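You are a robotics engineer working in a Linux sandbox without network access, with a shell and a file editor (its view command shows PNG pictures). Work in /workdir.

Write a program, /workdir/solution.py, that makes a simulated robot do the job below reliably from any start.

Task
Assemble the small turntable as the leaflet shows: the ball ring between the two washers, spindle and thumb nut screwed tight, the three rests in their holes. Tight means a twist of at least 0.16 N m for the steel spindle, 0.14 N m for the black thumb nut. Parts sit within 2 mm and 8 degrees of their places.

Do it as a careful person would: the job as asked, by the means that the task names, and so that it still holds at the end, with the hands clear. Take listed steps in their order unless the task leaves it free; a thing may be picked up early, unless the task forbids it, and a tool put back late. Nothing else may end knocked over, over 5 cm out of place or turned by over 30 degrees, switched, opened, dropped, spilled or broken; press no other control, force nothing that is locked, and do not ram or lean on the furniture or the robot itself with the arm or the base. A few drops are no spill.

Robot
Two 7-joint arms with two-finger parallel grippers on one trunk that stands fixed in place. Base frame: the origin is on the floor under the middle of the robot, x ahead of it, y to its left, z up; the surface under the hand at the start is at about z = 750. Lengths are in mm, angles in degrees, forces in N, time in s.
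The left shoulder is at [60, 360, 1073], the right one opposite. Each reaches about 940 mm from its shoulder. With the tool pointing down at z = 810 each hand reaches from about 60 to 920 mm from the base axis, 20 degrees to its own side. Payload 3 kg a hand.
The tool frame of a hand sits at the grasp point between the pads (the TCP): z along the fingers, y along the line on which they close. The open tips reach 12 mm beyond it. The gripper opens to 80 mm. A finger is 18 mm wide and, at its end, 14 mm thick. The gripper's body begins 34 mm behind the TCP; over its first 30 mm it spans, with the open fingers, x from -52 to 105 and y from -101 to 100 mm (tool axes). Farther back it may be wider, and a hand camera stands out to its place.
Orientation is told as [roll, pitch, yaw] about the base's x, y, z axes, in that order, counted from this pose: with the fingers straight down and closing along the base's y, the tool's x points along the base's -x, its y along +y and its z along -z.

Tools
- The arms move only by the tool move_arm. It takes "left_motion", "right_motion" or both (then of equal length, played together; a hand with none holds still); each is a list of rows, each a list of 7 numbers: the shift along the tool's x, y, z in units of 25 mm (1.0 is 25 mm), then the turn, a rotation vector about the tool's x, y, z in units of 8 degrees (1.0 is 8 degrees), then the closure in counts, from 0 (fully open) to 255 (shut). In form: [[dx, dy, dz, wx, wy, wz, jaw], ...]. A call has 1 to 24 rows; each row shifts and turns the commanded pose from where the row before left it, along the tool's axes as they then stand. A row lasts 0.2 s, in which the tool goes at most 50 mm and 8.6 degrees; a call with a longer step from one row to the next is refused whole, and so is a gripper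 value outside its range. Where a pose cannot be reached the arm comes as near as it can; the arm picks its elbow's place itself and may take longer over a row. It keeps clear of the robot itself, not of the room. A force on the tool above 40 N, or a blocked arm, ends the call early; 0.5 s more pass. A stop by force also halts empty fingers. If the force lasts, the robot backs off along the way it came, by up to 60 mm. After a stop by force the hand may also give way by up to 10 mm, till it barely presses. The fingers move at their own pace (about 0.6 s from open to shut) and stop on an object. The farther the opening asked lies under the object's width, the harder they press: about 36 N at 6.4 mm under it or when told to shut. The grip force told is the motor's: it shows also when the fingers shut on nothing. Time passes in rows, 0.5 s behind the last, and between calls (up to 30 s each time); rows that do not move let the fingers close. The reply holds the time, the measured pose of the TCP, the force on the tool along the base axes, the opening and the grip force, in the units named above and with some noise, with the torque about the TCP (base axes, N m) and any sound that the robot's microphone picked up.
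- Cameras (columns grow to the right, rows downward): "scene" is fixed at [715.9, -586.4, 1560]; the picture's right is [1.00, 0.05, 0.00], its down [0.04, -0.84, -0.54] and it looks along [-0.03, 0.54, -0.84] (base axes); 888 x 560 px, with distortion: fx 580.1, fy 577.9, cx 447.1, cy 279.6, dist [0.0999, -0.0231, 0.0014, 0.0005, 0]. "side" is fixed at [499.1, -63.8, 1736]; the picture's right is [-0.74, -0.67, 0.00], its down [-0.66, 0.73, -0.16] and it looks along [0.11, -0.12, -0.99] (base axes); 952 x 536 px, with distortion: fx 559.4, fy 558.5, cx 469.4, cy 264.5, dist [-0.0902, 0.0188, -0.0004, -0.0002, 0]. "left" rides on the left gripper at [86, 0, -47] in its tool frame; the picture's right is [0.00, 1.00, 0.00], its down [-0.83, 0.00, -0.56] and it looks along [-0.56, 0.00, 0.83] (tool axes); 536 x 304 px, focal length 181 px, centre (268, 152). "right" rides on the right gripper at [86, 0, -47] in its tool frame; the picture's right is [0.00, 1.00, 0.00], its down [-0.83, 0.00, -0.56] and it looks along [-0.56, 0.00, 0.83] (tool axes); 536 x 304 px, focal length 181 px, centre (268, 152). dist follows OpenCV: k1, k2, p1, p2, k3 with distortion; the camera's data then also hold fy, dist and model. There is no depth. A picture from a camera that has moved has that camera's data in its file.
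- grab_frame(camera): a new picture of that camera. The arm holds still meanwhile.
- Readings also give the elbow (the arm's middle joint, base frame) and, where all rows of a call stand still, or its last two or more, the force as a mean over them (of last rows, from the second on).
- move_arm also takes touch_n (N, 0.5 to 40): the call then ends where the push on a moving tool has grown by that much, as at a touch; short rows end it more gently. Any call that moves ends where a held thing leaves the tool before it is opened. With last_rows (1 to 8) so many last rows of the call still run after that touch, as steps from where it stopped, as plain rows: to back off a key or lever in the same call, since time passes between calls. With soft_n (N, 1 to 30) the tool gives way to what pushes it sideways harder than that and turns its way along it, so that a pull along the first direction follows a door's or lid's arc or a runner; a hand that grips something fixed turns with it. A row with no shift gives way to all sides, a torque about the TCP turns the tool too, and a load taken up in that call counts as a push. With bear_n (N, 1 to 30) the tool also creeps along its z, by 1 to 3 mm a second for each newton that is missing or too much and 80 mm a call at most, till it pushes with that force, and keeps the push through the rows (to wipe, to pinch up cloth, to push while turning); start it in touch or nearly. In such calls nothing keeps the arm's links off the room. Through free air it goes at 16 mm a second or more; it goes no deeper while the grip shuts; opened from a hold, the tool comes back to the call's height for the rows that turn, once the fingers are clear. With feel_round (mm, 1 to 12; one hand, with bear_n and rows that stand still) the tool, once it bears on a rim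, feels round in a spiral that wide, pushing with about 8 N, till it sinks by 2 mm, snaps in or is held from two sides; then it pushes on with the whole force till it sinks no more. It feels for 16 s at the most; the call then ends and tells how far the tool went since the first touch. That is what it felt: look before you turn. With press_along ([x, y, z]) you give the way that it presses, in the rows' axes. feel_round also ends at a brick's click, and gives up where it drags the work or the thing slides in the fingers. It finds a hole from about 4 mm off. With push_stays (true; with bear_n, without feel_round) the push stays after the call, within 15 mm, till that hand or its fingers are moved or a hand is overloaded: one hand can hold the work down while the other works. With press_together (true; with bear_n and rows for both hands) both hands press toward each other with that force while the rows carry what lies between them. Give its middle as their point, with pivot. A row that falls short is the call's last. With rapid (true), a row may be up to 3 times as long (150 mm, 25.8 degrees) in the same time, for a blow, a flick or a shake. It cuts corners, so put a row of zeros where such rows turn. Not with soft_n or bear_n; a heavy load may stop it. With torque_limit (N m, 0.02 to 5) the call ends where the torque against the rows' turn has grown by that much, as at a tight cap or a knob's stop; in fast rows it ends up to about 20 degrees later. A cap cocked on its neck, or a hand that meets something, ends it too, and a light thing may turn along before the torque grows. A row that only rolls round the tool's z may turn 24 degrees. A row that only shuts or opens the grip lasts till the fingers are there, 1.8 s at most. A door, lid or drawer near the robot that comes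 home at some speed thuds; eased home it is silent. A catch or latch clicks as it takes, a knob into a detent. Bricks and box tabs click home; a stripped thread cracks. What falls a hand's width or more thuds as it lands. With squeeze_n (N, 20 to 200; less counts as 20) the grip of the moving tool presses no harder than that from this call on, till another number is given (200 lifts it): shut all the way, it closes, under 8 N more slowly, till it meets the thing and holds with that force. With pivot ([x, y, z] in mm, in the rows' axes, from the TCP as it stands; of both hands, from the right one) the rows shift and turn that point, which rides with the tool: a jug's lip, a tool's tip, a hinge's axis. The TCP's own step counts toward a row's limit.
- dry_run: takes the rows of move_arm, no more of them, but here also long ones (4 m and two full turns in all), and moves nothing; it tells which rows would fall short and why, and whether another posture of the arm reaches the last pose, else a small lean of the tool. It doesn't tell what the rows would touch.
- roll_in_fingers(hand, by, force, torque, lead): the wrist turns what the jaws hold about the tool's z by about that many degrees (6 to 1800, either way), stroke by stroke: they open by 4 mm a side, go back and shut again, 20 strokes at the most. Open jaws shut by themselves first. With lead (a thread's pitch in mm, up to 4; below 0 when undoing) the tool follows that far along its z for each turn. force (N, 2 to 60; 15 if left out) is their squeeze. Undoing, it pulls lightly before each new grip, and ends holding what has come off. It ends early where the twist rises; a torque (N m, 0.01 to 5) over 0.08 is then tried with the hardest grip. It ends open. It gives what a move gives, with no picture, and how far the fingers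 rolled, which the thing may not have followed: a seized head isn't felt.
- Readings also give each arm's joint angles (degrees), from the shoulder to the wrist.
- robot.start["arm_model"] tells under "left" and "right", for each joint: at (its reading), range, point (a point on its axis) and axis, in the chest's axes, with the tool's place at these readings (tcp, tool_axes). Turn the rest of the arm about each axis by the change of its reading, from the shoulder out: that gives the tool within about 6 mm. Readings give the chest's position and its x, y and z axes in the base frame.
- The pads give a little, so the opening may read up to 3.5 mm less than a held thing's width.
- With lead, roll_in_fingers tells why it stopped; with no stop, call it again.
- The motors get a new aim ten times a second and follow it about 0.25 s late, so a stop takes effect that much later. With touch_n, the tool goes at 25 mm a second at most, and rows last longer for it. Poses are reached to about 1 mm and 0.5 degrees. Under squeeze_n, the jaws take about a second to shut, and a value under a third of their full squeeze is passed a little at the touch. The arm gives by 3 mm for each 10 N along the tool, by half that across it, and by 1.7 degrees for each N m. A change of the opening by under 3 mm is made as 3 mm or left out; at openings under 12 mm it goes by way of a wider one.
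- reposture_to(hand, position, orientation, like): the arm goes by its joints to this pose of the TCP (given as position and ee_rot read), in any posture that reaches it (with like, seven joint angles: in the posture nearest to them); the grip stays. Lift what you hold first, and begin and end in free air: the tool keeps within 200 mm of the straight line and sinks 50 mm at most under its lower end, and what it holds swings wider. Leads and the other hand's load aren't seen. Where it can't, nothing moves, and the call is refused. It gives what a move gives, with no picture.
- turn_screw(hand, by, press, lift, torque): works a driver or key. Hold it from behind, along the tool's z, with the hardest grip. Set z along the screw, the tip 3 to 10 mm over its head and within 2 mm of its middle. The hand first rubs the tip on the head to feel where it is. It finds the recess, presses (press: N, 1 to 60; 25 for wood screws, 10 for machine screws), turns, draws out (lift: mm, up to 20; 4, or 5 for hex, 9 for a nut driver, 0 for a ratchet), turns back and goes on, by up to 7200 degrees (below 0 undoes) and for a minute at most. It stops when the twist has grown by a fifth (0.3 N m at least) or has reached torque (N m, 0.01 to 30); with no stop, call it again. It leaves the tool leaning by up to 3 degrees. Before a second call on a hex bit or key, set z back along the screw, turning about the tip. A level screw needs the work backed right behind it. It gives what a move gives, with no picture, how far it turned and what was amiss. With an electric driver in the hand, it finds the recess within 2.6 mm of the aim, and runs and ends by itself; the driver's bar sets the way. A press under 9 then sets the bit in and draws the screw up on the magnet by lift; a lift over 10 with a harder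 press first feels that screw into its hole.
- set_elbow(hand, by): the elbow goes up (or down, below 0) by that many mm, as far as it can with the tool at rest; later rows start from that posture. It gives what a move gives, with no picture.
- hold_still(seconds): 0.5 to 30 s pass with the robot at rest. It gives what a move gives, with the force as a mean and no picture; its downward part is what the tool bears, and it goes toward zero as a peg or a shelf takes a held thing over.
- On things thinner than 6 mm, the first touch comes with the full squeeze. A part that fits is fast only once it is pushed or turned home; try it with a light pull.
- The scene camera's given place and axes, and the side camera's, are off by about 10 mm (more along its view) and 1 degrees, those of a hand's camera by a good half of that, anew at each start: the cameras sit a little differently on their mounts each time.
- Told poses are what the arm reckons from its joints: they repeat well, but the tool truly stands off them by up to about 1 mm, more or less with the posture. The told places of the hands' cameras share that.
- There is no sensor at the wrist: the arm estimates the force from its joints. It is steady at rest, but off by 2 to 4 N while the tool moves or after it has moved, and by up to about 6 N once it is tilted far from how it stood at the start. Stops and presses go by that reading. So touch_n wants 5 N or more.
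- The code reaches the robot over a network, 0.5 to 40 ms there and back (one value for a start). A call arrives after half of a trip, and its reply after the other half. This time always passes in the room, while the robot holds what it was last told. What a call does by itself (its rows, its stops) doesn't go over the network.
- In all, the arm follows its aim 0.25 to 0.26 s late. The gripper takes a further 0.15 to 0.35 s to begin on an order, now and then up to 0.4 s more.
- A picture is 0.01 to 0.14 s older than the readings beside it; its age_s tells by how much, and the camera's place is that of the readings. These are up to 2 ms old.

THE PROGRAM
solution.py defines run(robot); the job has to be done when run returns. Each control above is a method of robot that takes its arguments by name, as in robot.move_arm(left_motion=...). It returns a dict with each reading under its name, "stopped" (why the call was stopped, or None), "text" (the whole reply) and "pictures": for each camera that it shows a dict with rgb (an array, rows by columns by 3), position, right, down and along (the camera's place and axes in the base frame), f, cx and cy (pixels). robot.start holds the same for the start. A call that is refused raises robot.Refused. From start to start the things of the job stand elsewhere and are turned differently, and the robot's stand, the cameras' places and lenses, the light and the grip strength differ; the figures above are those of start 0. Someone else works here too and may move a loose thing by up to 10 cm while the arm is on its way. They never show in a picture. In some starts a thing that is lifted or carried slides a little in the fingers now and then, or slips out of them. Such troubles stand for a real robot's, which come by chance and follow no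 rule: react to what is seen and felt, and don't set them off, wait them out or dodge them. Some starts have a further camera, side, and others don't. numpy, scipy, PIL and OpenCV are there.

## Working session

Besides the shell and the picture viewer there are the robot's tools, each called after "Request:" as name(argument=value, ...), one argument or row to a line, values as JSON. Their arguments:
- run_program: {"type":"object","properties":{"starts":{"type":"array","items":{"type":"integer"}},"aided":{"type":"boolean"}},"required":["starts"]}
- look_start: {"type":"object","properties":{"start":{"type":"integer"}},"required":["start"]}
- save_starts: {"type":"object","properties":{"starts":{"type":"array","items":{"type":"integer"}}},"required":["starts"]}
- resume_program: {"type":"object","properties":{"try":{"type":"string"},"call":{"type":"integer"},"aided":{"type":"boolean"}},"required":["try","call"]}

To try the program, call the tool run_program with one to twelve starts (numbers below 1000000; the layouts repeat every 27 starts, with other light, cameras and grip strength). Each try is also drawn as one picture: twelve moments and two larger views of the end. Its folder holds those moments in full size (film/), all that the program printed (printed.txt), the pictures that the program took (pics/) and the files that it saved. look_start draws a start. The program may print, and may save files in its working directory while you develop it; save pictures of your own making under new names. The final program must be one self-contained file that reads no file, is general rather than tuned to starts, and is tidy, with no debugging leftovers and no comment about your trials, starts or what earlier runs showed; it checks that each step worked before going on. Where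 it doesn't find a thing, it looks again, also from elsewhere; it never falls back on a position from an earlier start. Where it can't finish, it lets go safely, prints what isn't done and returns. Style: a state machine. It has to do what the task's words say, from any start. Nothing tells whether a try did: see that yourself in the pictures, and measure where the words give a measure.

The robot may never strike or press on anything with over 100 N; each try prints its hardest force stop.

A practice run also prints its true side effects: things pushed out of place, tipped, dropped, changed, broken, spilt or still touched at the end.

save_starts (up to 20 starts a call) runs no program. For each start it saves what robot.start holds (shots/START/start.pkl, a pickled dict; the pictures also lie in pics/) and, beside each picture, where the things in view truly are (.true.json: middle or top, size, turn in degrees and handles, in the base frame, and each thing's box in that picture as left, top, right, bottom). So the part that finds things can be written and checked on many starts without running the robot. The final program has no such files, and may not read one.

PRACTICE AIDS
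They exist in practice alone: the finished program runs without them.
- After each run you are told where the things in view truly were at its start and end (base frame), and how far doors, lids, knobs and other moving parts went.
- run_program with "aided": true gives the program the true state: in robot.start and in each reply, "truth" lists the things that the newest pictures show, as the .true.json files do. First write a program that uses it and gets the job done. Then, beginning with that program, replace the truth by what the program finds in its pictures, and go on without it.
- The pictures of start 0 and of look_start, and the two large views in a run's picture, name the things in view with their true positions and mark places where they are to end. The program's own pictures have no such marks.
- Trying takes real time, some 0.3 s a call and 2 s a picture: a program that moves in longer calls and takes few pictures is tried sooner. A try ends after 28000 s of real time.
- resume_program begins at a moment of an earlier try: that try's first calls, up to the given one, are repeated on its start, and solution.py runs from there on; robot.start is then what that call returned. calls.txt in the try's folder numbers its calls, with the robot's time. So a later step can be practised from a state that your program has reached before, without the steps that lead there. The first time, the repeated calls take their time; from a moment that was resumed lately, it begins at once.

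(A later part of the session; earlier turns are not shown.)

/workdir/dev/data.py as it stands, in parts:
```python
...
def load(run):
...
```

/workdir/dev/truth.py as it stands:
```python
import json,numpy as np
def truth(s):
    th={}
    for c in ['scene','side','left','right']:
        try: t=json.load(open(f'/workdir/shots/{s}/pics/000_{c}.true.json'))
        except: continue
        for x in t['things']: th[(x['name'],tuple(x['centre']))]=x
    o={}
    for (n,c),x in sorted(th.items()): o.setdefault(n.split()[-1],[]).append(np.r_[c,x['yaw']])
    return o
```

```bash
cd /workdir; mkdir -p src; cat > src/a_head.py <<'E'
"""Assemble the small turntable: spindle, washer, ball ring, washer, head, thumb nut, rests.

Every part is a body of revolution, so it is found by matching its circles to the edges in a
picture. Lengths are in mm, angles in degrees, and places in the robot's base frame.
"""
import re
from collections import namedtuple
from dataclasses import dataclass

import cv2
import numpy as np
from scipy.ndimage import maximum_filter
from scipy.spatial.transform import Rotation

UP = np.array([0.0, 0.0, 1.0])
TABLE_Z = 750.0


def turn(vector):
    """Rotation matrix of a rotation vector in degrees."""
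    return Rotation.from_rotvec(vector, degrees=True).as_matrix()


def heading(degrees):
    return np.array([np.cos(np.radians(degrees)), np.sin(np.radians(degrees)), 0.0])


def unit(vectors):
    return vectors / (np.linalg.norm(vectors, axis=-1, keepdims=True) + 1e-9)


def apart(a, b):
    """Horizontal distance of two places."""
    return float(np.hypot(a[0] - b[0], a[1] - b[1]))


def at_height(place, z):
    return np.array([place[0], place[1], z])


E
cat > src/b_shapes.py <<'E'
# --------------------------------------------------------------------------- the parts' shapes

# A cue tells how the inside of an edge differs from its outside, as weights on the
# logarithmic brightness, blueness and redness. ANY takes every contrast, LINE a dark line.
BLUE, GREY, BRASS = (0, 1.1, 0), (0, 3.0, 0), (0, -2.5, 0)
DARK, LIGHT, RED = (-1.6, 0, 0), (1.6, 0, 0), (0, 0, 2.2)
ANY, LINE = (0, 0, 0), (9, 9, 9)

Circle = namedtuple("Circle", "radius z cue arc", defaults=("all",))
Wall = namedtuple("Wall", "radius bottom top cue")
Solid = namedtuple("Solid", "bore radius bottom top")


@dataclass(frozen=True)
class Shape:
    """Visible circles, visible cylinder walls and solid rings, about the z axis."""

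    circles: tuple
    solids: tuple
    walls: tuple = ()

    def __add__(self, other):
        return Shape(self.circles + other.circles, self.solids + other.solids,
                     self.walls + other.walls)

    def raised(self, by):
        def lift(item):
            return item._replace(bottom=item.bottom + by, top=item.top + by)
        return Shape(tuple(c._replace(z=c.z + by) for c in self.circles),
                     tuple(map(lift, self.solids)), tuple(map(lift, self.walls)))

    def on_any_ground(self):
        """The same shape without the cues that hold only in front of wood."""
        def plain(item):
            return item if item.cue == LINE else item._replace(cue=ANY)
        return Shape(tuple(map(plain, self.circles)), self.solids, tuple(map(plain, self.walls)))

    def hidden(self):
        """The shape as a mere obstacle to sight."""
        return Shape((), self.solids)

    @property
    def height(self):
        return max(solid.top for solid in self.solids)

    @property
    def radius(self):
        return max(solid.radius for solid in self.solids)


FOOT = Shape(
    (Circle(62, 12.5, BLUE, "far"), Circle(61.8, 0.5, BLUE, "near"), Circle(5.2, 33.3, DARK)),
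    (Solid(0, 62, 0, 12.5), Solid(5.2, 24, 0, 34)))
SPINDLE = Shape(
    (Circle(20.3, 20.6, GREY, "far"), Circle(20.6, 20, GREY, "near"),
     Circle(10, 56.9, ANY), Circle(9.7, 20.5, ANY, "near")),
    (Solid(0, 4.5, 0, 9), Solid(0, 20.7, 9, 21), Solid(0, 10, 21, 57.5), Solid(0, 4, 57, 68)),
    (Wall(10, 23, 55, ANY),))
WASHER = Shape(
    (Circle(19.6, 3.8, GREY, "far"), Circle(19.7, 3.2, GREY, "near"), Circle(10.3, 3.5, DARK)),
    (Solid(10.3, 20, 0, 4),))
RING = Shape(
    (Circle(20, 4.6, BRASS, "far"), Circle(20, 1.2, BRASS, "near"), Circle(10.3, 4.8, DARK)),
    (Solid(10.3, 20, 1, 5),))
HEAD = Shape(
    (Circle(74.8, 8.8, GREY, "far"), Circle(69, 9.3, LINE), Circle(60, 9.3, LINE),
     Circle(40, 9.3, LINE), Circle(30, 9.3, LINE), Circle(10.2, 23, DARK)),
    (Solid(10.2, 75, 0, 9), Solid(10.2, 21, 0, 23)))
NUT = Shape(
    (Circle(13.6, 10.7, DARK, "far"), Circle(13.6, 0.7, DARK, "near"), Circle(4.2, 11, DARK)),
    (Solid(4.2, 14, 0, 11),), (Wall(13.7, 2, 9, DARK),))
REST = Shape(
    (Circle(7.8, 8.8, RED, "near"), Circle(8, 33, DARK, "near"), Circle(7.3, 36.6, DARK, "far")),
    (Solid(0, 3.8, 0, 9), Solid(0, 8, 9, 36.5), Solid(0, 5, 36, 40)), (Wall(8, 11, 31, RED),))
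HOLE = Shape((Circle(4.3, 9, DARK),), (Solid(4.3, 9, 0, 9),))

SHAPES = {"foot": FOOT, "spindle": SPINDLE, "washer": WASHER, "ring": RING, "head": HEAD,
          "nut": NUT, "rest": REST}

# Where the parts stand on their holder: kind, x, y about its middle, and height over the table.
HOLDER = (("spindle", 36, 78, 7), ("ring", -38, 68, 24),
          ("washer", -38, 0, 24), ("washer", -38, -68, 24),
          ("rest", 36, 10, 7), ("rest", 36, -36, 7), ("rest", 36, -82, 7))
HOLDER_TOP = 16.0


E
cat > src/c_vision.py <<'E'
# --------------------------------------------------------------------------- seeing

LENS_PLACE = np.array([86.0, 0.0, -47.0])
LENS_AXES = np.array([[0, 1, 0], [-0.8264, 0, -0.5631], [-0.5631, 0, 0.8264]]).T

Outline = namedtuple("Outline", "points pixels normals cues share")
Marks = namedtuple("Marks", "points pixels normals")
Sighting = namedtuple("Sighting", "place axis quality")


def box_corners(x, y, z):
    return np.array([(a, b, c) for a in x for b in y for c in z], float)


def frame_about(axis):
    """A rotation that takes the vertical to this axis."""
    side = unit(np.cross([0.0, 1.0, 0.0] if abs(axis[1]) < 0.9 else [1.0, 0.0, 0.0], axis))
    return np.column_stack([side, np.cross(axis, side), axis])


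def sample(image, pixels, interpolation=cv2.INTER_LINEAR):
    pixels = pixels.astype(np.float32)
    return cv2.remap(image, pixels[..., 0], pixels[..., 1], interpolation,
                     borderMode=cv2.BORDER_REPLICATE)


class View:
    """One picture, with the means to project places into it."""

    def __init__(self, picture, tool=None, mount=None):
        rgb = np.asarray(picture["rgb"])
        self.focal = np.array([picture["f"], picture.get("fy", picture["f"])], np.float32)
        self.centre = np.array([picture["cx"] - 0.5, picture["cy"] - 0.5], np.float32)
        if picture.get("dist") is not None:
            matrix = np.diag([*self.focal, 1.0])
            matrix[:2, 2] = self.centre
            rgb = cv2.undistort(rgb, matrix, np.asarray(picture["dist"], float))
        self.rgb = cv2.GaussianBlur(rgb.astype(np.float32), (0, 0), 0.6)
        red, green, blue = np.moveaxis(np.log(self.rgb + 12), 2, 0)
        self.tones = np.dstack([np.log(self.rgb.mean(2) + 12), blue - red, red - green])
        self.clear = cv2.erode((rgb.max(2) > 0).astype(np.uint8), np.ones((3, 3), np.uint8))
        self.clear[:3] = self.clear[-3:] = self.clear[:, :3] = self.clear[:, -3:] = 0
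        self.told = (np.asarray(picture["position"], float),
                     np.column_stack([picture["right"], picture["down"], picture["along"]]))
        self.tool = tool
        self.mount = mount

    def lens(self, mount=None):
        """The camera's place and axes; a hand's camera is corrected by its mount's error."""
        if self.tool is None:
            return self.told
        mount = self.mount if mount is None else mount
        place, axes = self.tool
        return place + axes @ (LENS_PLACE + mount[:3]), axes @ turn(mount[3:]) @ LENS_AXES

    def project(self, points, mount=None):
        place, axes = self.lens(mount)
        return self.flatten((points - place) @ axes)

    def flatten(self, local):
        return local[..., :2] / np.maximum(local[..., 2:], 1.0) * self.focal + self.centre

    def shows(self, pixels):
        return sample(self.clear, np.clip(pixels, -9, 4000), cv2.INTER_NEAREST) > 0

    def cover(self, points):
        """Rule out the part of the picture behind a convex body."""
        hull = cv2.convexHull(np.clip(self.project(points), -4000, 4000).astype(np.int32))
        cv2.fillConvexPoly(self.clear, hull, 0)
        cv2.polylines(self.clear, [hull], True, 0, 3)

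    def cover_fingers(self, opening):
        place, axes = self.tool
        for side in (-1, 1):
            tip = box_corners((-10, 10), side * (opening / 2 + np.array([0, 15])), (-10, 12))
            root = box_corners((-12, 12), side * (opening / 2 + np.array([2, 28])), (-40, -16))
            self.cover(place + np.vstack([tip, root]) @ axes.T)

    def cover_shape(self, shape, place, axis=UP):
        rim = np.array([heading(angle) for angle in range(0, 360, 15)])
        for solid in shape.solids:
            ends = [rim * (solid.radius + 1) + z * UP for z in (solid.bottom, solid.top)]
            self.cover(place + np.vstack(ends) @ frame_about(axis).T)

    def contrast(self, pixels, normals, cues, gap):
        """How well the picture shows each edge point's cue: 1 at best."""
        inside = sample(self.tones, pixels - gap * normals)
        outside = sample(self.tones, pixels + gap * normals)
        step = inside - outside
        result = np.einsum("...i,...i", step, cues)
        free, line = ~cues.any(-1), cues[..., 0] == LINE[0]
        if free.any():
            result = np.where(free, 2.5 * np.sqrt(np.einsum("...i,...i", step, step)), result)
        if line.any():
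            dip = np.minimum(inside[..., 0], outside[..., 0]) - sample(self.tones, pixels)[..., 0]
            result = np.where(line, 9 * dip, result)
        return np.clip(result, -0.5, 1.0)


def outline(shape, view, place, axis=UP, spacing=2.0, most=72):
    """Points on the shape's edges that the shape itself does not hide from this view."""
    frame = frame_about(axis)
    eye = (view.lens()[0] - place) @ frame
    pixel = np.linalg.norm(eye) / view.focal[0]
    pieces = []
    for circle in shape.circles:
        count = int(np.clip(2 * np.pi * circle.radius / (pixel * spacing), 8, most))
        angles = np.arange(count) * 2 * np.pi / count
        out = np.column_stack([np.cos(angles), np.sin(angles), np.zeros(count)])
        points = out * circle.radius + circle.z * UP
        facing = np.sum(unit(eye - points) * out, 1)
        keep = {"all": facing < 2, "far": facing < 0, "near": facing > 0.1}[circle.arc]
        pieces.append(np.hstack([points, np.cross(UP, out), out, [circle.cue] * count])[keep])
    for wall in shape.walls:
        distance = np.hypot(eye[0], eye[1])
        if distance < 2 * wall.radius:
            continue
        length = (wall.top - wall.bottom) * distance / np.linalg.norm(eye)
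        heights = np.linspace(wall.bottom, wall.top, int(np.clip(length / pixel / spacing, 2, 24)))
        for side in (-1, 1):
            out = heading(np.degrees(np.arctan2(eye[1], eye[0])
                                     + side * np.arccos(wall.radius / distance)))
            pieces.append(np.array([[*(out * wall.radius + z * UP), *UP, *out, *wall.cue]
                                    for z in heights]))
    points, along, out, cues = np.hsplit(np.vstack(pieces), 4)
    rays = points[:, None] + unit(eye - points)[:, None] * np.arange(1.5, 90, 1.5)[:, None]
    radius, z = np.hypot(rays[..., 0], rays[..., 1]), rays[..., 2]
    seen = np.ones(len(points), bool)
    for solid in shape.solids:
        bore = solid.bore + 0.8 if solid.bore else -1
        seen &= ~((radius > bore) & (radius < solid.radius - 0.8)
                  & (z > solid.bottom + 0.8) & (z < solid.top - 0.8)).any(1)
    points, along, out = (v[seen] @ frame.T for v in (points, along, out))
    pixels = view.project(place + points)
    normals = unit(view.project(place + points + 0.2 * along) - pixels)[:, ::-1] * [1, -1]
    outward = np.sum((view.project(place + points + 0.2 * out) - pixels) * normals, 1)
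    share = float(view.shows(pixels[None]).mean()) if len(pixels) else 0.0
    return Outline(points, pixels, normals * np.where(outward < 0, -1, 1)[:, None],
                   cues[seen].astype(np.float32), share)


def match(shape, view, place, shifts, axis=UP, step=1.0, most=40, least_share=0.4):
    """The shape's match with the picture at each shift from a place; NaN where out of sight."""
    lens, axes = view.lens()
    depth = (place - lens) @ axes[:, 2]
    edge = outline(shape, view, place, axis, 2.5, most)
    if depth < 30 or not len(edge.points):
        return np.full(len(shifts), np.nan)
    local = ((place + edge.points - lens) @ axes).astype(np.float32)
    pixels = view.flatten(local[None] + (shifts @ axes).astype(np.float32)[:, None])
    gap = np.float32(max(1.4, 0.8 * step * view.focal[0] / depth))
    shown = view.shows(pixels)
    total = np.sum(view.contrast(pixels, edge.normals.astype(np.float32), edge.cues, gap) * shown, 1)
    count = shown.sum(1)
    score = total / np.maximum(count, 0.7 * len(local))
    return np.where(count >= least_share * len(local), score, np.nan)


def square_grid(reach, step):
    line = np.arange(-round(reach / step), round(reach / step) + 1) * float(step)
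    x, y = np.meshgrid(line, line, indexing="ij")
    return np.column_stack([x.ravel(), y.ravel(), np.zeros(x.size)])


def match_map(shape, view, corner, cells, step, tile=25):
    """The match of an upright shape over a grid of cells that begins at a corner."""
    scores = np.full((cells[0] + tile, cells[1] + tile), np.nan, np.float32)
    shifts = square_grid(tile // 2 * step, step)
    for i in range(0, cells[0], tile):
        for j in range(0, cells[1], tile):
            middle = corner + np.array([i + tile // 2, j + tile // 2, 0]) * step
            if view.shows(view.project(middle + shifts[None, ::12])).any():
                found = match(shape, view, middle, shifts, step=step, most=24)
                scores[i:i + tile, j:j + tile] = found.reshape(tile, tile)
    return scores[:cells[0], :cells[1]]


def peaks(scores, window, count):
    """The indices of the highest local maxima, the best first."""
    scores = np.nan_to_num(scores, nan=-1.0)
    found = np.argwhere((scores == maximum_filter(scores, window)) & (scores > 0))
    return sorted(map(tuple, found), key=lambda index: -scores[index])[:count]


def mark_edges(shape, view, place, axis, reach):
    """Find each outline point's edge within so many pixels; also tell how many were sought."""
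    edge = outline(shape, view, place, axis)
    if not edge.share:
        return Marks(np.zeros((0, 3)), np.zeros((0, 2)), np.zeros((0, 2))), 0
    shown = view.shows(edge.pixels[None])[0]
    points, pixels, normals, cues = (values[shown] for values in edge[:4])
    offsets = np.arange(-reach - 1.25, reach + 1.26, 0.25)
    track = pixels[:, None] + normals[:, None] * offsets[:, None]
    colours = sample(view.rgb, track, cv2.INTER_CUBIC)
    grey = colours.mean(2)
    slope = np.linalg.norm(colours[:, 6:-2] - colours[:, 2:-6], axis=2)
    dip = grey[:, 8:] + grey[:, :-8] - 2 * grey[:, 4:-4]
    strength = np.where(cues[:, :1] == LINE[0], dip, slope)
    agrees = view.contrast(track[:, 4:-4], normals[:, None], cues[:, None], 1.5) > 0.2
    before, here, after = strength[:, :-2], strength[:, 1:-1], strength[:, 2:]
    offsets = offsets[5:-5]
    merit = here * ((here >= before) & (here > after) & agrees[:, 1:-1])
    merit *= 1 - 0.5 * (offsets / reach) ** 2
    rows, best = np.arange(len(points)), merit.argmax(1)
    before, here, after = before[rows, best], here[rows, best], after[rows, best]
    shift = offsets[best] + 0.125 * (before - after) / np.minimum(before - 2 * here + after, -1e-6)
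    good = merit[rows, best] > 3
    return Marks(points[good], (pixels + normals * shift[:, None])[good], normals[good]), len(rows)


def misses(view, marks, points, mount=None):
    """By how many pixels these points miss their marked edges."""
    return np.sum((view.project(points, mount) - marks.pixels) * marks.normals, 1)


def solve(residuals, start, prior, spread, scale):
    """Robust least squares, with a prior value and spread for each unknown."""
    values = np.array(start, float)
    pull = np.diag(1 / np.asarray(spread, float) ** 2)
    for _ in range(4):
        miss = residuals(values)
        slopes = np.column_stack([(residuals(values + 0.01 * e) - miss) / 0.01
                                  for e in np.eye(len(values))])
        weighted = slopes.T / (1 + (miss / scale) ** 2) ** 2
        values -= np.linalg.solve(weighted @ slopes + pull, weighted @ miss + pull @ (values - prior))
    return values


def fit(shape, view, place, axis=UP, shift=(20, 20, 0), tilt=0.0, along=np.eye(3)):
    """Refine a shape's pose. shift gives the spread allowed along each of the axes `along`,
    tilt the spread of its turn about their x and y."""
    spread = np.maximum([*shift, *np.broadcast_to(tilt, 2)], 1e-3)
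    values = np.zeros(5)

    def pose(v):
        return place + along @ v[:3], turn(along[:, :2] @ v[3:])

    for reach in (3.0, 2.0, 1.5):
        origin, turned = pose(values)
        marks, sought = mark_edges(shape, view, origin, turned @ axis, reach)
        if len(marks.points) < 8:
            return Sighting(origin, turned @ axis, 0.0)
        body = marks.points @ turned

        def residuals(v):
            middle, rotation = pose(v)
            return misses(view, marks, middle + body @ rotation.T)

        values = solve(residuals, values, 0, spread, reach / 2)
    origin, turned = pose(values)
    return Sighting(origin, turned @ axis, float(np.sum(abs(residuals(values)) < 0.7) / sought))


def find(shape, view, near, reach, step=1.0, least_share=0.4, **freedom):
    """The best sighting of an upright shape within reach of a place, and its match."""
    shifts = square_grid(reach, step)
    scores = match(shape, view, near, shifts, step=step, least_share=least_share)
    if np.isnan(scores).all():
        return Sighting(near, UP, 0.0), 0.0
    best = np.nanargmax(scores)
    sighting = fit(shape, view, near + shifts[best], **freedom)
    score = match(shape, view, sighting.place, np.zeros((1, 3)), sighting.axis,
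                  least_share=least_share)
    return sighting, float(np.nan_to_num(score[0]))


def calibrate(mount, shape, views, places):
    """Fit a hand camera's mount error, in place, to views of one thing that stood still.

    Returns the thing's place and the worst view's share of edge points that agree."""
    height = places[0][2]
    values = np.array([*mount, *np.mean(places, 0)[:2]])
    prior = np.array([0.0] * 6 + [*values[6:]])
    for reach, scale in ((3.0, 30.0), (3.0, 3.0), (3.0, 1.5), (2.0, 1.0), (1.5, 0.7)):
        marked = [mark_edges(shape, view, place, UP, reach) for view, place in zip(views, places)]

        def each_view(v):
            return [misses(view, marks, at_height(v[6:], height) + marks.points, v[:6])
                    for view, (marks, _) in zip(views, marked)]

        values = solve(lambda v: np.concatenate(each_view(v)), values, prior,
                       [2.0] * 3 + [0.25] * 3 + [100.0] * 2, scale)
        mount[:] = values[:6]
        places = [at_height(values[6:], height)] * len(views)
    shares = [np.sum(abs(miss) < 0.8) / max(sought, 1)
              for miss, (_, sought) in zip(each_view(values), marked)]
    return places[0], float(min(shares))


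E
cat > dev/t_survey.py <<'E'
import sys,pickle,time; sys.path.insert(0,'/workdir/dev')
from truth import truth
for f in ['a_head','b_shapes','c_vision']: exec(open(f'/workdir/src/{f}.py').read())
R0=np.diag([-1.,1,-1])
Z=dict(foot=0,head=0,nut=0,spindle=7,ring=24,washer=24,rest=7)
corner=np.array([200,-850,750.]);cells=(275,450);step=3
for s in map(int,sys.argv[1:]):
    d=pickle.load(open(f'/workdir/shots/{s}/start.pkl','rb'));T=truth(s)
    for c,p in d['pictures'].items():
        t0=time.time()
        if c in('left','right'):
            v=View(p,(np.array(d[c+'_position']),Rotation.from_euler('xyz',d[c+'_ee_rot'],degrees=True).as_matrix()@R0),np.zeros(6)); v.cover_fingers(80)
        else: v=View(p)
        o=f'{s:2d} {c:5s}'
        for k,sh in SHAPES.items():
            M=match_map(sh,v,corner+[0,0,Z[k]],cells,step); pk=peaks(M,9,400)
            tr=[(r,M[i],min(apart(corner+np.array([*i,0])*step,q) for q in T[k])) for r,i in enumerate(pk)]
            good=[t for t in tr if t[2]<35];bad=[t for t in tr if t[2]>=35]
            o+=f' |{k[:4]} '+(f'{good[0][1]:.2f} d{good[0][2]:2.0f}' if good else '  --    ')+f' x{bad[0][1] if bad else 0:.2f}'
        print(o,f'{time.time()-t0:.1f}s')
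E
python3 dev/t_survey.py 0 3 5 8 12 21 23 26
```

```text
 0 scene |foot 0.65 d25 x0.26 |spin 0.69 d33 x0.73 |wash 0.81 d30 x0.54 |ring 0.44 d29 x0.38 |head 0.14 d21 x0.03 |nut 0.92 d26 x0.61 |rest 0.81 d32 x0.53 2.4s
 0 right |foot 0.79 d 5 x0.28 |spin 0.78 d10 x0.75 |wash 0.77 d 7 x0.61 |ring 0.35 d14 x0.40 |head 0.26 d 8 x0.06 |nut 0.89 d 5 x0.68 |rest 0.90 d11 x0.48 2.1s
 0 left  |foot 0.67 d 6 x0.32 |spin 0.88 d11 x0.69 |wash 0.79 d10 x0.72 |ring 0.28 d12 x0.53 |head 0.18 d 5 x0.02 |nut 0.97 d11 x0.54 |rest 0.80 d 8 x0.65 1.7s
 0 side  |foot 0.75 d 9 x0.26 |spin 0.78 d 8 x0.82 |wash 0.86 d 7 x0.66 |ring 0.14 d 6 x0.43 |head 0.24 d10 x0.02 |nut 0.70 d 9 x0.55 |rest 0.72 d 5 x0.63 2.9s
 3 scene |foot 0.76 d22 x0.27 |spin 0.86 d22 x0.64 |wash 0.53 d23 x0.51 |ring 0.31 d23 x0.50 |head 0.21 d31 x0.03 |nut 1.00 d22 x0.56 |rest 0.93 d22 x0.49 2.2s
 3 right |foot 0.70 d13 x0.28 |spin 0.82 d14 x0.68 |wash 0.63 d13 x0.67 |ring 0.29 d28 x0.39 |head 0.15 d17 x0.00 |nut 0.93 d14 x0.56 |rest 0.95 d14 x0.47 2.2s
 3 left  |foot 0.80 d 6 x0.30 |spin 0.94 d 6 x0.71 |wash 0.73 d 4 x0.70 |ring 0.27 d 9 x0.42 |head 0.50 d 5 x0.01 |nut 1.00 d 4 x0.51 |rest 0.98 d 7 x0.54 1.6s
 3 side  |foot 0.84 d14 x0.34 |spin 0.73 d18 x0.76 |wash 0.71 d16 x0.60 |ring 0.15 d16 x0.37 |head 0.27 d17 x0.00 |nut 0.72 d16 x0.58 |rest 0.84 d16 x0.55 2.6s
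 5 scene |foot 0.87 d15 x0.37 |spin 0.81 d18 x0.74 |wash 0.85 d16 x0.58 |ring 0.31 d18 x0.42 |head 0.53 d15 x0.04 |nut 0.84 d14 x0.48 |rest 0.95 d19 x0.54 3.0s
 5 right |foot 0.81 d 9 x0.23 |spin 0.87 d 9 x0.79 |wash 0.78 d 8 x0.56 |ring 0.07 d29 x0.40 |head   --     x0.01 |nut   --     x0.61 |rest 0.87 d10 x0.41 1.8s
 5 left  |foot 0.69 d 8 x0.27 |spin 0.82 d 4 x0.76 |wash 0.85 d 8 x0.66 |ring 0.20 d 6 x0.36 |head 0.25 d 9 x0.00 |nut   --     x0.67 |rest 0.87 d 6 x0.60 1.4s
 5 side  |foot 0.80 d14 x0.28 |spin 0.81 d13 x0.97 |wash 0.92 d13 x0.68 |ring 0.42 d12 x0.41 |head 0.35 d17 x0.03 |nut 0.75 d16 x0.52 |rest 0.73 d11 x0.56 2.3s
 8 scene |foot 0.74 d26 x0.27 |spin 0.84 d25 x0.64 |wash 0.78 d26 x0.60 |ring 0.36 d25 x0.41 |head 0.45 d25 x0.02 |nut 0.93 d24 x0.50 |rest 0.91 d27 x0.49 3.1s
 8 right |foot 0.59 d18 x0.26 |spin 0.36 d19 x0.70 |wash 0.71 d15 x0.49 |ring 0.15 d29 x0.42 |head 0.17 d17 x0.01 |nut 0.99 d 9 x0.55 |rest 0.87 d17 x0.42 2.1s
 8 left  |foot 0.67 d 7 x0.27 |spin 0.79 d10 x0.75 |wash 0.76 d12 x0.78 |ring 0.24 d13 x0.42 |head 0.17 d10 x0.00 |nut 0.96 d13 x0.57 |rest 0.81 d10 x0.62 1.7s
 8 side  |foot 0.66 d 9 x0.26 |spin 0.65 d13 x0.80 |wash 0.85 d11 x0.51 |ring 0.07 d 9 x0.47 |head 0.21 d10 x0.01 |nut 0.67 d13 x0.54 |rest 0.70 d12 x0.62 2.7s
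12 scene |foot 0.66 d18 x0.34 |spin 0.86 d26 x0.72 |wash 0.88 d22 x0.67 |ring 0.38 d23 x0.48 |head 0.35 d10 x0.03 |nut 0.95 d19 x0.50 |rest 0.99 d25 x0.51 3.2s
12 right |foot 0.52 d11 x0.21 |spin 0.74 d11 x0.65 |wash 0.65 d 9 x0.56 |ring 0.16 d35 x0.39 |head   --     x0.01 |nut 0.76 d 7 x0.70 |rest 0.77 d 5 x0.43 2.0s
12 left  |foot 0.82 d 2 x0.26 |spin 0.91 d 4 x0.70 |wash 0.86 d 3 x0.78 |ring 0.43 d 2 x0.37 |head   --     x0.00 |nut 0.36 d15 x0.74 |rest 0.96 d 3 x0.52 1.4s
12 side  |foot 0.79 d16 x0.26 |spin 0.83 d14 x0.92 |wash 0.93 d13 x0.77 |ring 0.37 d14 x0.42 |head 0.41 d18 x0.02 |nut 0.79 d16 x0.51 |rest 0.73 d13 x0.57 2.3s
21 scene |foot 0.04 d22 x0.59 |spin 0.22 d21 x0.83 |wash 0.21 d14 x0.78 |ring 0.24 d30 x0.56 |head 0.19 d35 x0.05 |nut   --     x0.91 |rest 0.02 d23 x0.93 3.2s
21 right |foot 0.83 d13 x0.28 |spin 0.87 d10 x0.73 |wash 0.77 d 9 x0.64 |ring 0.24 d 7 x0.42 |head 0.00 d30 x0.02 |nut 0.89 d10 x0.65 |rest 0.91 d 7 x0.48 1.9s
21 left  |foot 0.80 d18 x0.25 |spin 0.90 d28 x0.78 |wash 0.83 d24 x0.70 |ring 0.41 d19 x0.39 |head   --     x0.01 |nut 0.98 d18 x0.73 |rest 0.93 d31 x0.47 1.6s
21 side  |foot 0.78 d 9 x0.27 |spin 0.84 d11 x0.83 |wash 0.91 d13 x0.69 |ring 0.37 d12 x0.39 |head 0.44 d 9 x0.03 |nut 0.55 d10 x0.50 |rest 0.77 d12 x0.52 2.9s
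23 scene |foot 0.70 d24 x0.29 |spin 0.76 d26 x0.65 |wash 0.68 d20 x0.50 |ring 0.42 d25 x0.42 |head   --     x0.03 |nut 0.95 d18 x0.53 |rest 0.89 d24 x0.50 2.4s
23 right |foot 0.70 d 4 x0.26 |spin 0.83 d 5 x0.71 |wash 0.79 d 7 x0.65 |ring 0.17 d21 x0.40 |head 0.25 d 7 x0.03 |nut 0.03 d31 x0.65 |rest 0.85 d 7 x0.50 2.1s
23 left  |foot 0.82 d 2 x0.26 |spin 0.95 d 6 x0.69 |wash 0.81 d 8 x0.75 |ring 0.35 d 1 x0.42 |head 0.25 d 3 x0.03 |nut 0.79 d 5 x0.56 |rest 0.92 d 8 x0.61 1.8s
23 side  |foot 0.82 d21 x0.28 |spin 0.81 d20 x0.79 |wash 0.85 d20 x0.62 |ring 0.45 d22 x0.44 |head 0.09 d19 x0.02 |nut 0.82 d19 x0.53 |rest 0.81 d22 x0.59 2.8s
26 scene |foot 0.65 d19 x0.27 |spin 0.79 d18 x0.62 |wash 0.50 d18 x0.51 |ring 0.37 d20 x0.39 |head 0.25 d23 x0.02 |nut 1.00 d17 x0.60 |rest 0.94 d18 x0.41 2.9s
26 right |foot 0.66 d 4 x0.28 |spin 0.70 d 8 x0.65 |wash 0.51 d 2 x0.50 |ring 0.36 d19 x0.35 |head 0.19 d 3 x0.00 |nut 0.86 d 2 x0.52 |rest 0.73 d 8 x0.39 2.2s
26 left  |foot 0.66 d 5 x0.27 |spin 0.80 d 6 x0.61 |wash 0.68 d 5 x0.63 |ring 0.36 d 5 x0.38 |head 0.26 d 9 x0.01 |nut 0.87 d 7 x0.82 |rest 0.74 d 3 x0.60 1.8s
26 side  |foot 0.80 d11 x0.33 |spin 0.82 d12 x0.72 |wash 0.82 d11 x0.64 |ring 0.52 d11 x0.40 |head 0.28 d10 x0.05 |nut 0.84 d11 x0.52 |rest 0.79 d12 x0.55 2.7s
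```

```bash
cd /workdir; ls -la . src dev view | head -100; cat src/a_head.py src/b_shapes.py
```

```text
.:
total 40
drwxr-xr-x  9 agent agent 4096 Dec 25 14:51 .
drwxr-xr-x 22 root  root  4096 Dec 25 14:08 ..
drwxr-xr-x  2 agent agent 4096 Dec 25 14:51 dev
drwxr-xr-x  2 agent agent 4096 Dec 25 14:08 pics
drwxr-xr-x 11 agent agent 4096 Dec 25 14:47 runs
drwxr-xr-x 29 agent agent 4096 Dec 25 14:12 shots
-rw-r--r--  1 agent agent 3913 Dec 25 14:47 solution.py
drwxr-xr-x  2 agent agent 4096 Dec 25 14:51 src
drwxr-xr-x  3 agent agent 4096 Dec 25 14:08 start0
drwxr-xr-x  2 agent agent 4096 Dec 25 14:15 view

dev:
total 92
drwxr-xr-x 2 agent agent 4096 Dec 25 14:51 .
drwxr-xr-x 9 agent agent 4096 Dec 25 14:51 ..
-rw-r--r-- 1 agent agent  824 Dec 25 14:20 an1.py
-rw-r--r-- 1 agent agent  922 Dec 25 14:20 an2.py
-rw-r--r-- 1 agent agent  333 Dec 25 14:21 an3.py
-rw-r--r-- 1 agent agent  896 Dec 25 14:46 an4.py
-rw-r--r-- 1 agent agent  382 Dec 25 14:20 data.py
-rw-r--r-- 1 agent agent 1156 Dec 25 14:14 ex1.py
-rw-r--r-- 1 agent agent 1553 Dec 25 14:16 ex2.py
-rw-r--r-- 1 agent agent  944 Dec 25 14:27 ex3.py
-rw-r--r-- 1 agent agent 1081 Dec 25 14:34 ex4.py
-rw-r--r-- 1 agent agent  681 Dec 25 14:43 ex5.py
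-rw-r--r-- 1 agent agent  781 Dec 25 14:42 ex6.py
-rw-r--r-- 1 agent agent 1007 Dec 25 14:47 ex7.py
-rw-r--r-- 1 agent agent 2142 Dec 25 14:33 geo.pkl
-rw-r--r-- 1 agent agent 5025 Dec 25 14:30 geo.py
-rw-r--r-- 1 agent agent  776 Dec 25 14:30 geo2.py
-rw-r--r-- 1 agent agent 2906 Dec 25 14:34 lib0.py
-rw-r--r-- 1 agent agent 1148 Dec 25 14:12 ov.py
-rw-r--r-- 1 agent agent  561 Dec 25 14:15 sheet.py
-rw-r--r-- 1 agent agent 1182 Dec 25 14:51 t_survey.py
-rw-r--r-- 1 agent agent  381 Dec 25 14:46 truth.py

src:
total 32
drwxr-xr-x 2 agent agent  4096 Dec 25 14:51 .
drwxr-xr-x 9 agent agent  4096 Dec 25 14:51 ..
-rw-r--r-- 1 agent agent  1064 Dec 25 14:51 a_head.py
-rw-r--r-- 1 agent agent  3641 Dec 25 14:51 b_shapes.py
-rw-r--r-- 1 agent agent 14251 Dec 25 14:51 c_vision.py

view:
total 14544
drwxr-xr-x 2 agent agent    4096 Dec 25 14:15 .
drwxr-xr-x 9 agent agent    4096 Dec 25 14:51 ..
-rw-r--r-- 1 agent agent 3266932 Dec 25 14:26 a.png
-rw-r--r-- 1 agent agent 1001824 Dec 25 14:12 leaf.png
-rw-r--r-- 1 agent agent 3459196 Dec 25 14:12 ov0.png
-rw-r--r-- 1 agent agent 3592924 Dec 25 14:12 ov1.png
-rw-r--r-- 1 agent agent 3552654 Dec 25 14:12 ov2.png
"""Assemble the small turntable: spindle, washer, ball ring, washer, head, thumb nut, rests.

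Every part is a body of revolution, so it is found by matching its circles to the edges in a
picture. Lengths are in mm, angles in degrees, and places in the robot's base frame.
"""
import re
from collections import namedtuple
from dataclasses import dataclass

import cv2
import numpy as np
from scipy.ndimage import maximum_filter
from scipy.spatial.transform import Rotation

UP = np.array([0.0, 0.0, 1.0])
TABLE_Z = 750.0


def turn(vector):
    """Rotation matrix of a rotation vector in degrees."""
    return Rotation.from_rotvec(vector, degrees=True).as_matrix()


def heading(degrees):
    return np.array([np.cos(np.radians(degrees)), np.sin(np.radians(degrees)), 0.0])


def unit(vectors):
    return vectors / (np.linalg.norm(vectors, axis=-1, keepdims=True) + 1e-9)


def apart(a, b):
    """Horizontal distance of two places."""
    return float(np.hypot(a[0] - b[0], a[1] - b[1]))


def at_height(place, z):
    return np.array([place[0], place[1], z])


# --------------------------------------------------------------------------- the parts' shapes

# A cue tells how the inside of an edge differs from its outside, as weights on the
# logarithmic brightness, blueness and redness. ANY takes every contrast, LINE a dark line.
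BLUE, GREY, BRASS = (0, 1.1, 0), (0, 3.0, 0), (0, -2.5, 0)
DARK, LIGHT, RED = (-1.6, 0, 0), (1.6, 0, 0), (0, 0, 2.2)
ANY, LINE = (0, 0, 0), (9, 9, 9)

Circle = namedtuple("Circle", "radius z cue arc", defaults=("all",))
Wall = namedtuple("Wall", "radius bottom top cue")
Solid = namedtuple("Solid", "bore radius bottom top")


@dataclass(frozen=True)
class Shape:
    """Visible circles, visible cylinder walls and solid rings, about the z axis."""

    circles: tuple
    solids: tuple
    walls: tuple = ()

    def __add__(self, other):
        return Shape(self.circles + other.circles, self.solids + other.solids,
                     self.walls + other.walls)

    def raised(self, by):
        def lift(item):
            return item._replace(bottom=item.bottom + by, top=item.top + by)
        return Shape(tuple(c._replace(z=c.z + by) for c in self.circles),
                     tuple(map(lift, self.solids)), tuple(map(lift, self.walls)))

    def on_any_ground(self):
        """The same shape without the cues that hold only in front of wood."""
        def plain(item):
            return item if item.cue == LINE else item._replace(cue=ANY)
        return Shape(tuple(map(plain, self.circles)), self.solids, tuple(map(plain, self.walls)))

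    def hidden(self):
        """The shape as a mere obstacle to sight."""
        return Shape((), self.solids)

    @property
    def height(self):
        return max(solid.top for solid in self.solids)

    @property
    def radius(self):
        return max(solid.radius for solid in self.solids)


FOOT = Shape(
    (Circle(62, 12.5, BLUE, "far"), Circle(61.8, 0.5, BLUE, "near"), Circle(5.2, 33.3, DARK)),
    (Solid(0, 62, 0, 12.5), Solid(5.2, 24, 0, 34)))
SPINDLE = Shape(
    (Circle(20.3, 20.6, GREY, "far"), Circle(20.6, 20, GREY, "near"),
     Circle(10, 56.9, ANY), Circle(9.7, 20.5, ANY, "near")),
    (Solid(0, 4.5, 0, 9), Solid(0, 20.7, 9, 21), Solid(0, 10, 21, 57.5), Solid(0, 4, 57, 68)),
    (Wall(10, 23, 55, ANY),))
WASHER = Shape(
    (Circle(19.6, 3.8, GREY, "far"), Circle(19.7, 3.2, GREY, "near"), Circle(10.3, 3.5, DARK)),
    (Solid(10.3, 20, 0, 4),))
RING = Shape(
    (Circle(20, 4.6, BRASS, "far"), Circle(20, 1.2, BRASS, "near"), Circle(10.3, 4.8, DARK)),
    (Solid(10.3, 20, 1, 5),))
HEAD = Shape(
    (Circle(74.8, 8.8, GREY, "far"), Circle(69, 9.3, LINE), Circle(60, 9.3, LINE),
     Circle(40, 9.3, LINE), Circle(30, 9.3, LINE), Circle(10.2, 23, DARK)),
    (Solid(10.2, 75, 0, 9), Solid(10.2, 21, 0, 23)))
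NUT = Shape(
    (Circle(13.6, 10.7, DARK, "far"), Circle(13.6, 0.7, DARK, "near"), Circle(4.2, 11, DARK)),
    (Solid(4.2, 14, 0, 11),), (Wall(13.7, 2, 9, DARK),))
REST = Shape(
    (Circle(7.8, 8.8, RED, "near"), Circle(8, 33, DARK, "near"), Circle(7.3, 36.6, DARK, "far")),
    (Solid(0, 3.8, 0, 9), Solid(0, 8, 9, 36.5), Solid(0, 5, 36, 40)), (Wall(8, 11, 31, RED),))
HOLE = Shape((Circle(4.3, 9, DARK),), (Solid(4.3, 9, 0, 9),))

SHAPES = {"foot": FOOT, "spindle": SPINDLE, "washer": WASHER, "ring": RING, "head": HEAD,
          "nut": NUT, "rest": REST}

# Where the parts stand on their holder: kind, x, y about its middle, and height over the table.
HOLDER = (("spindle", 36, 78, 7), ("ring", -38, 68, 24),
          ("washer", -38, 0, 24), ("washer", -38, -68, 24),
          ("rest", 36, 10, 7), ("rest", 36, -36, 7), ("rest", 36, -82, 7))
HOLDER_TOP = 16.0
```

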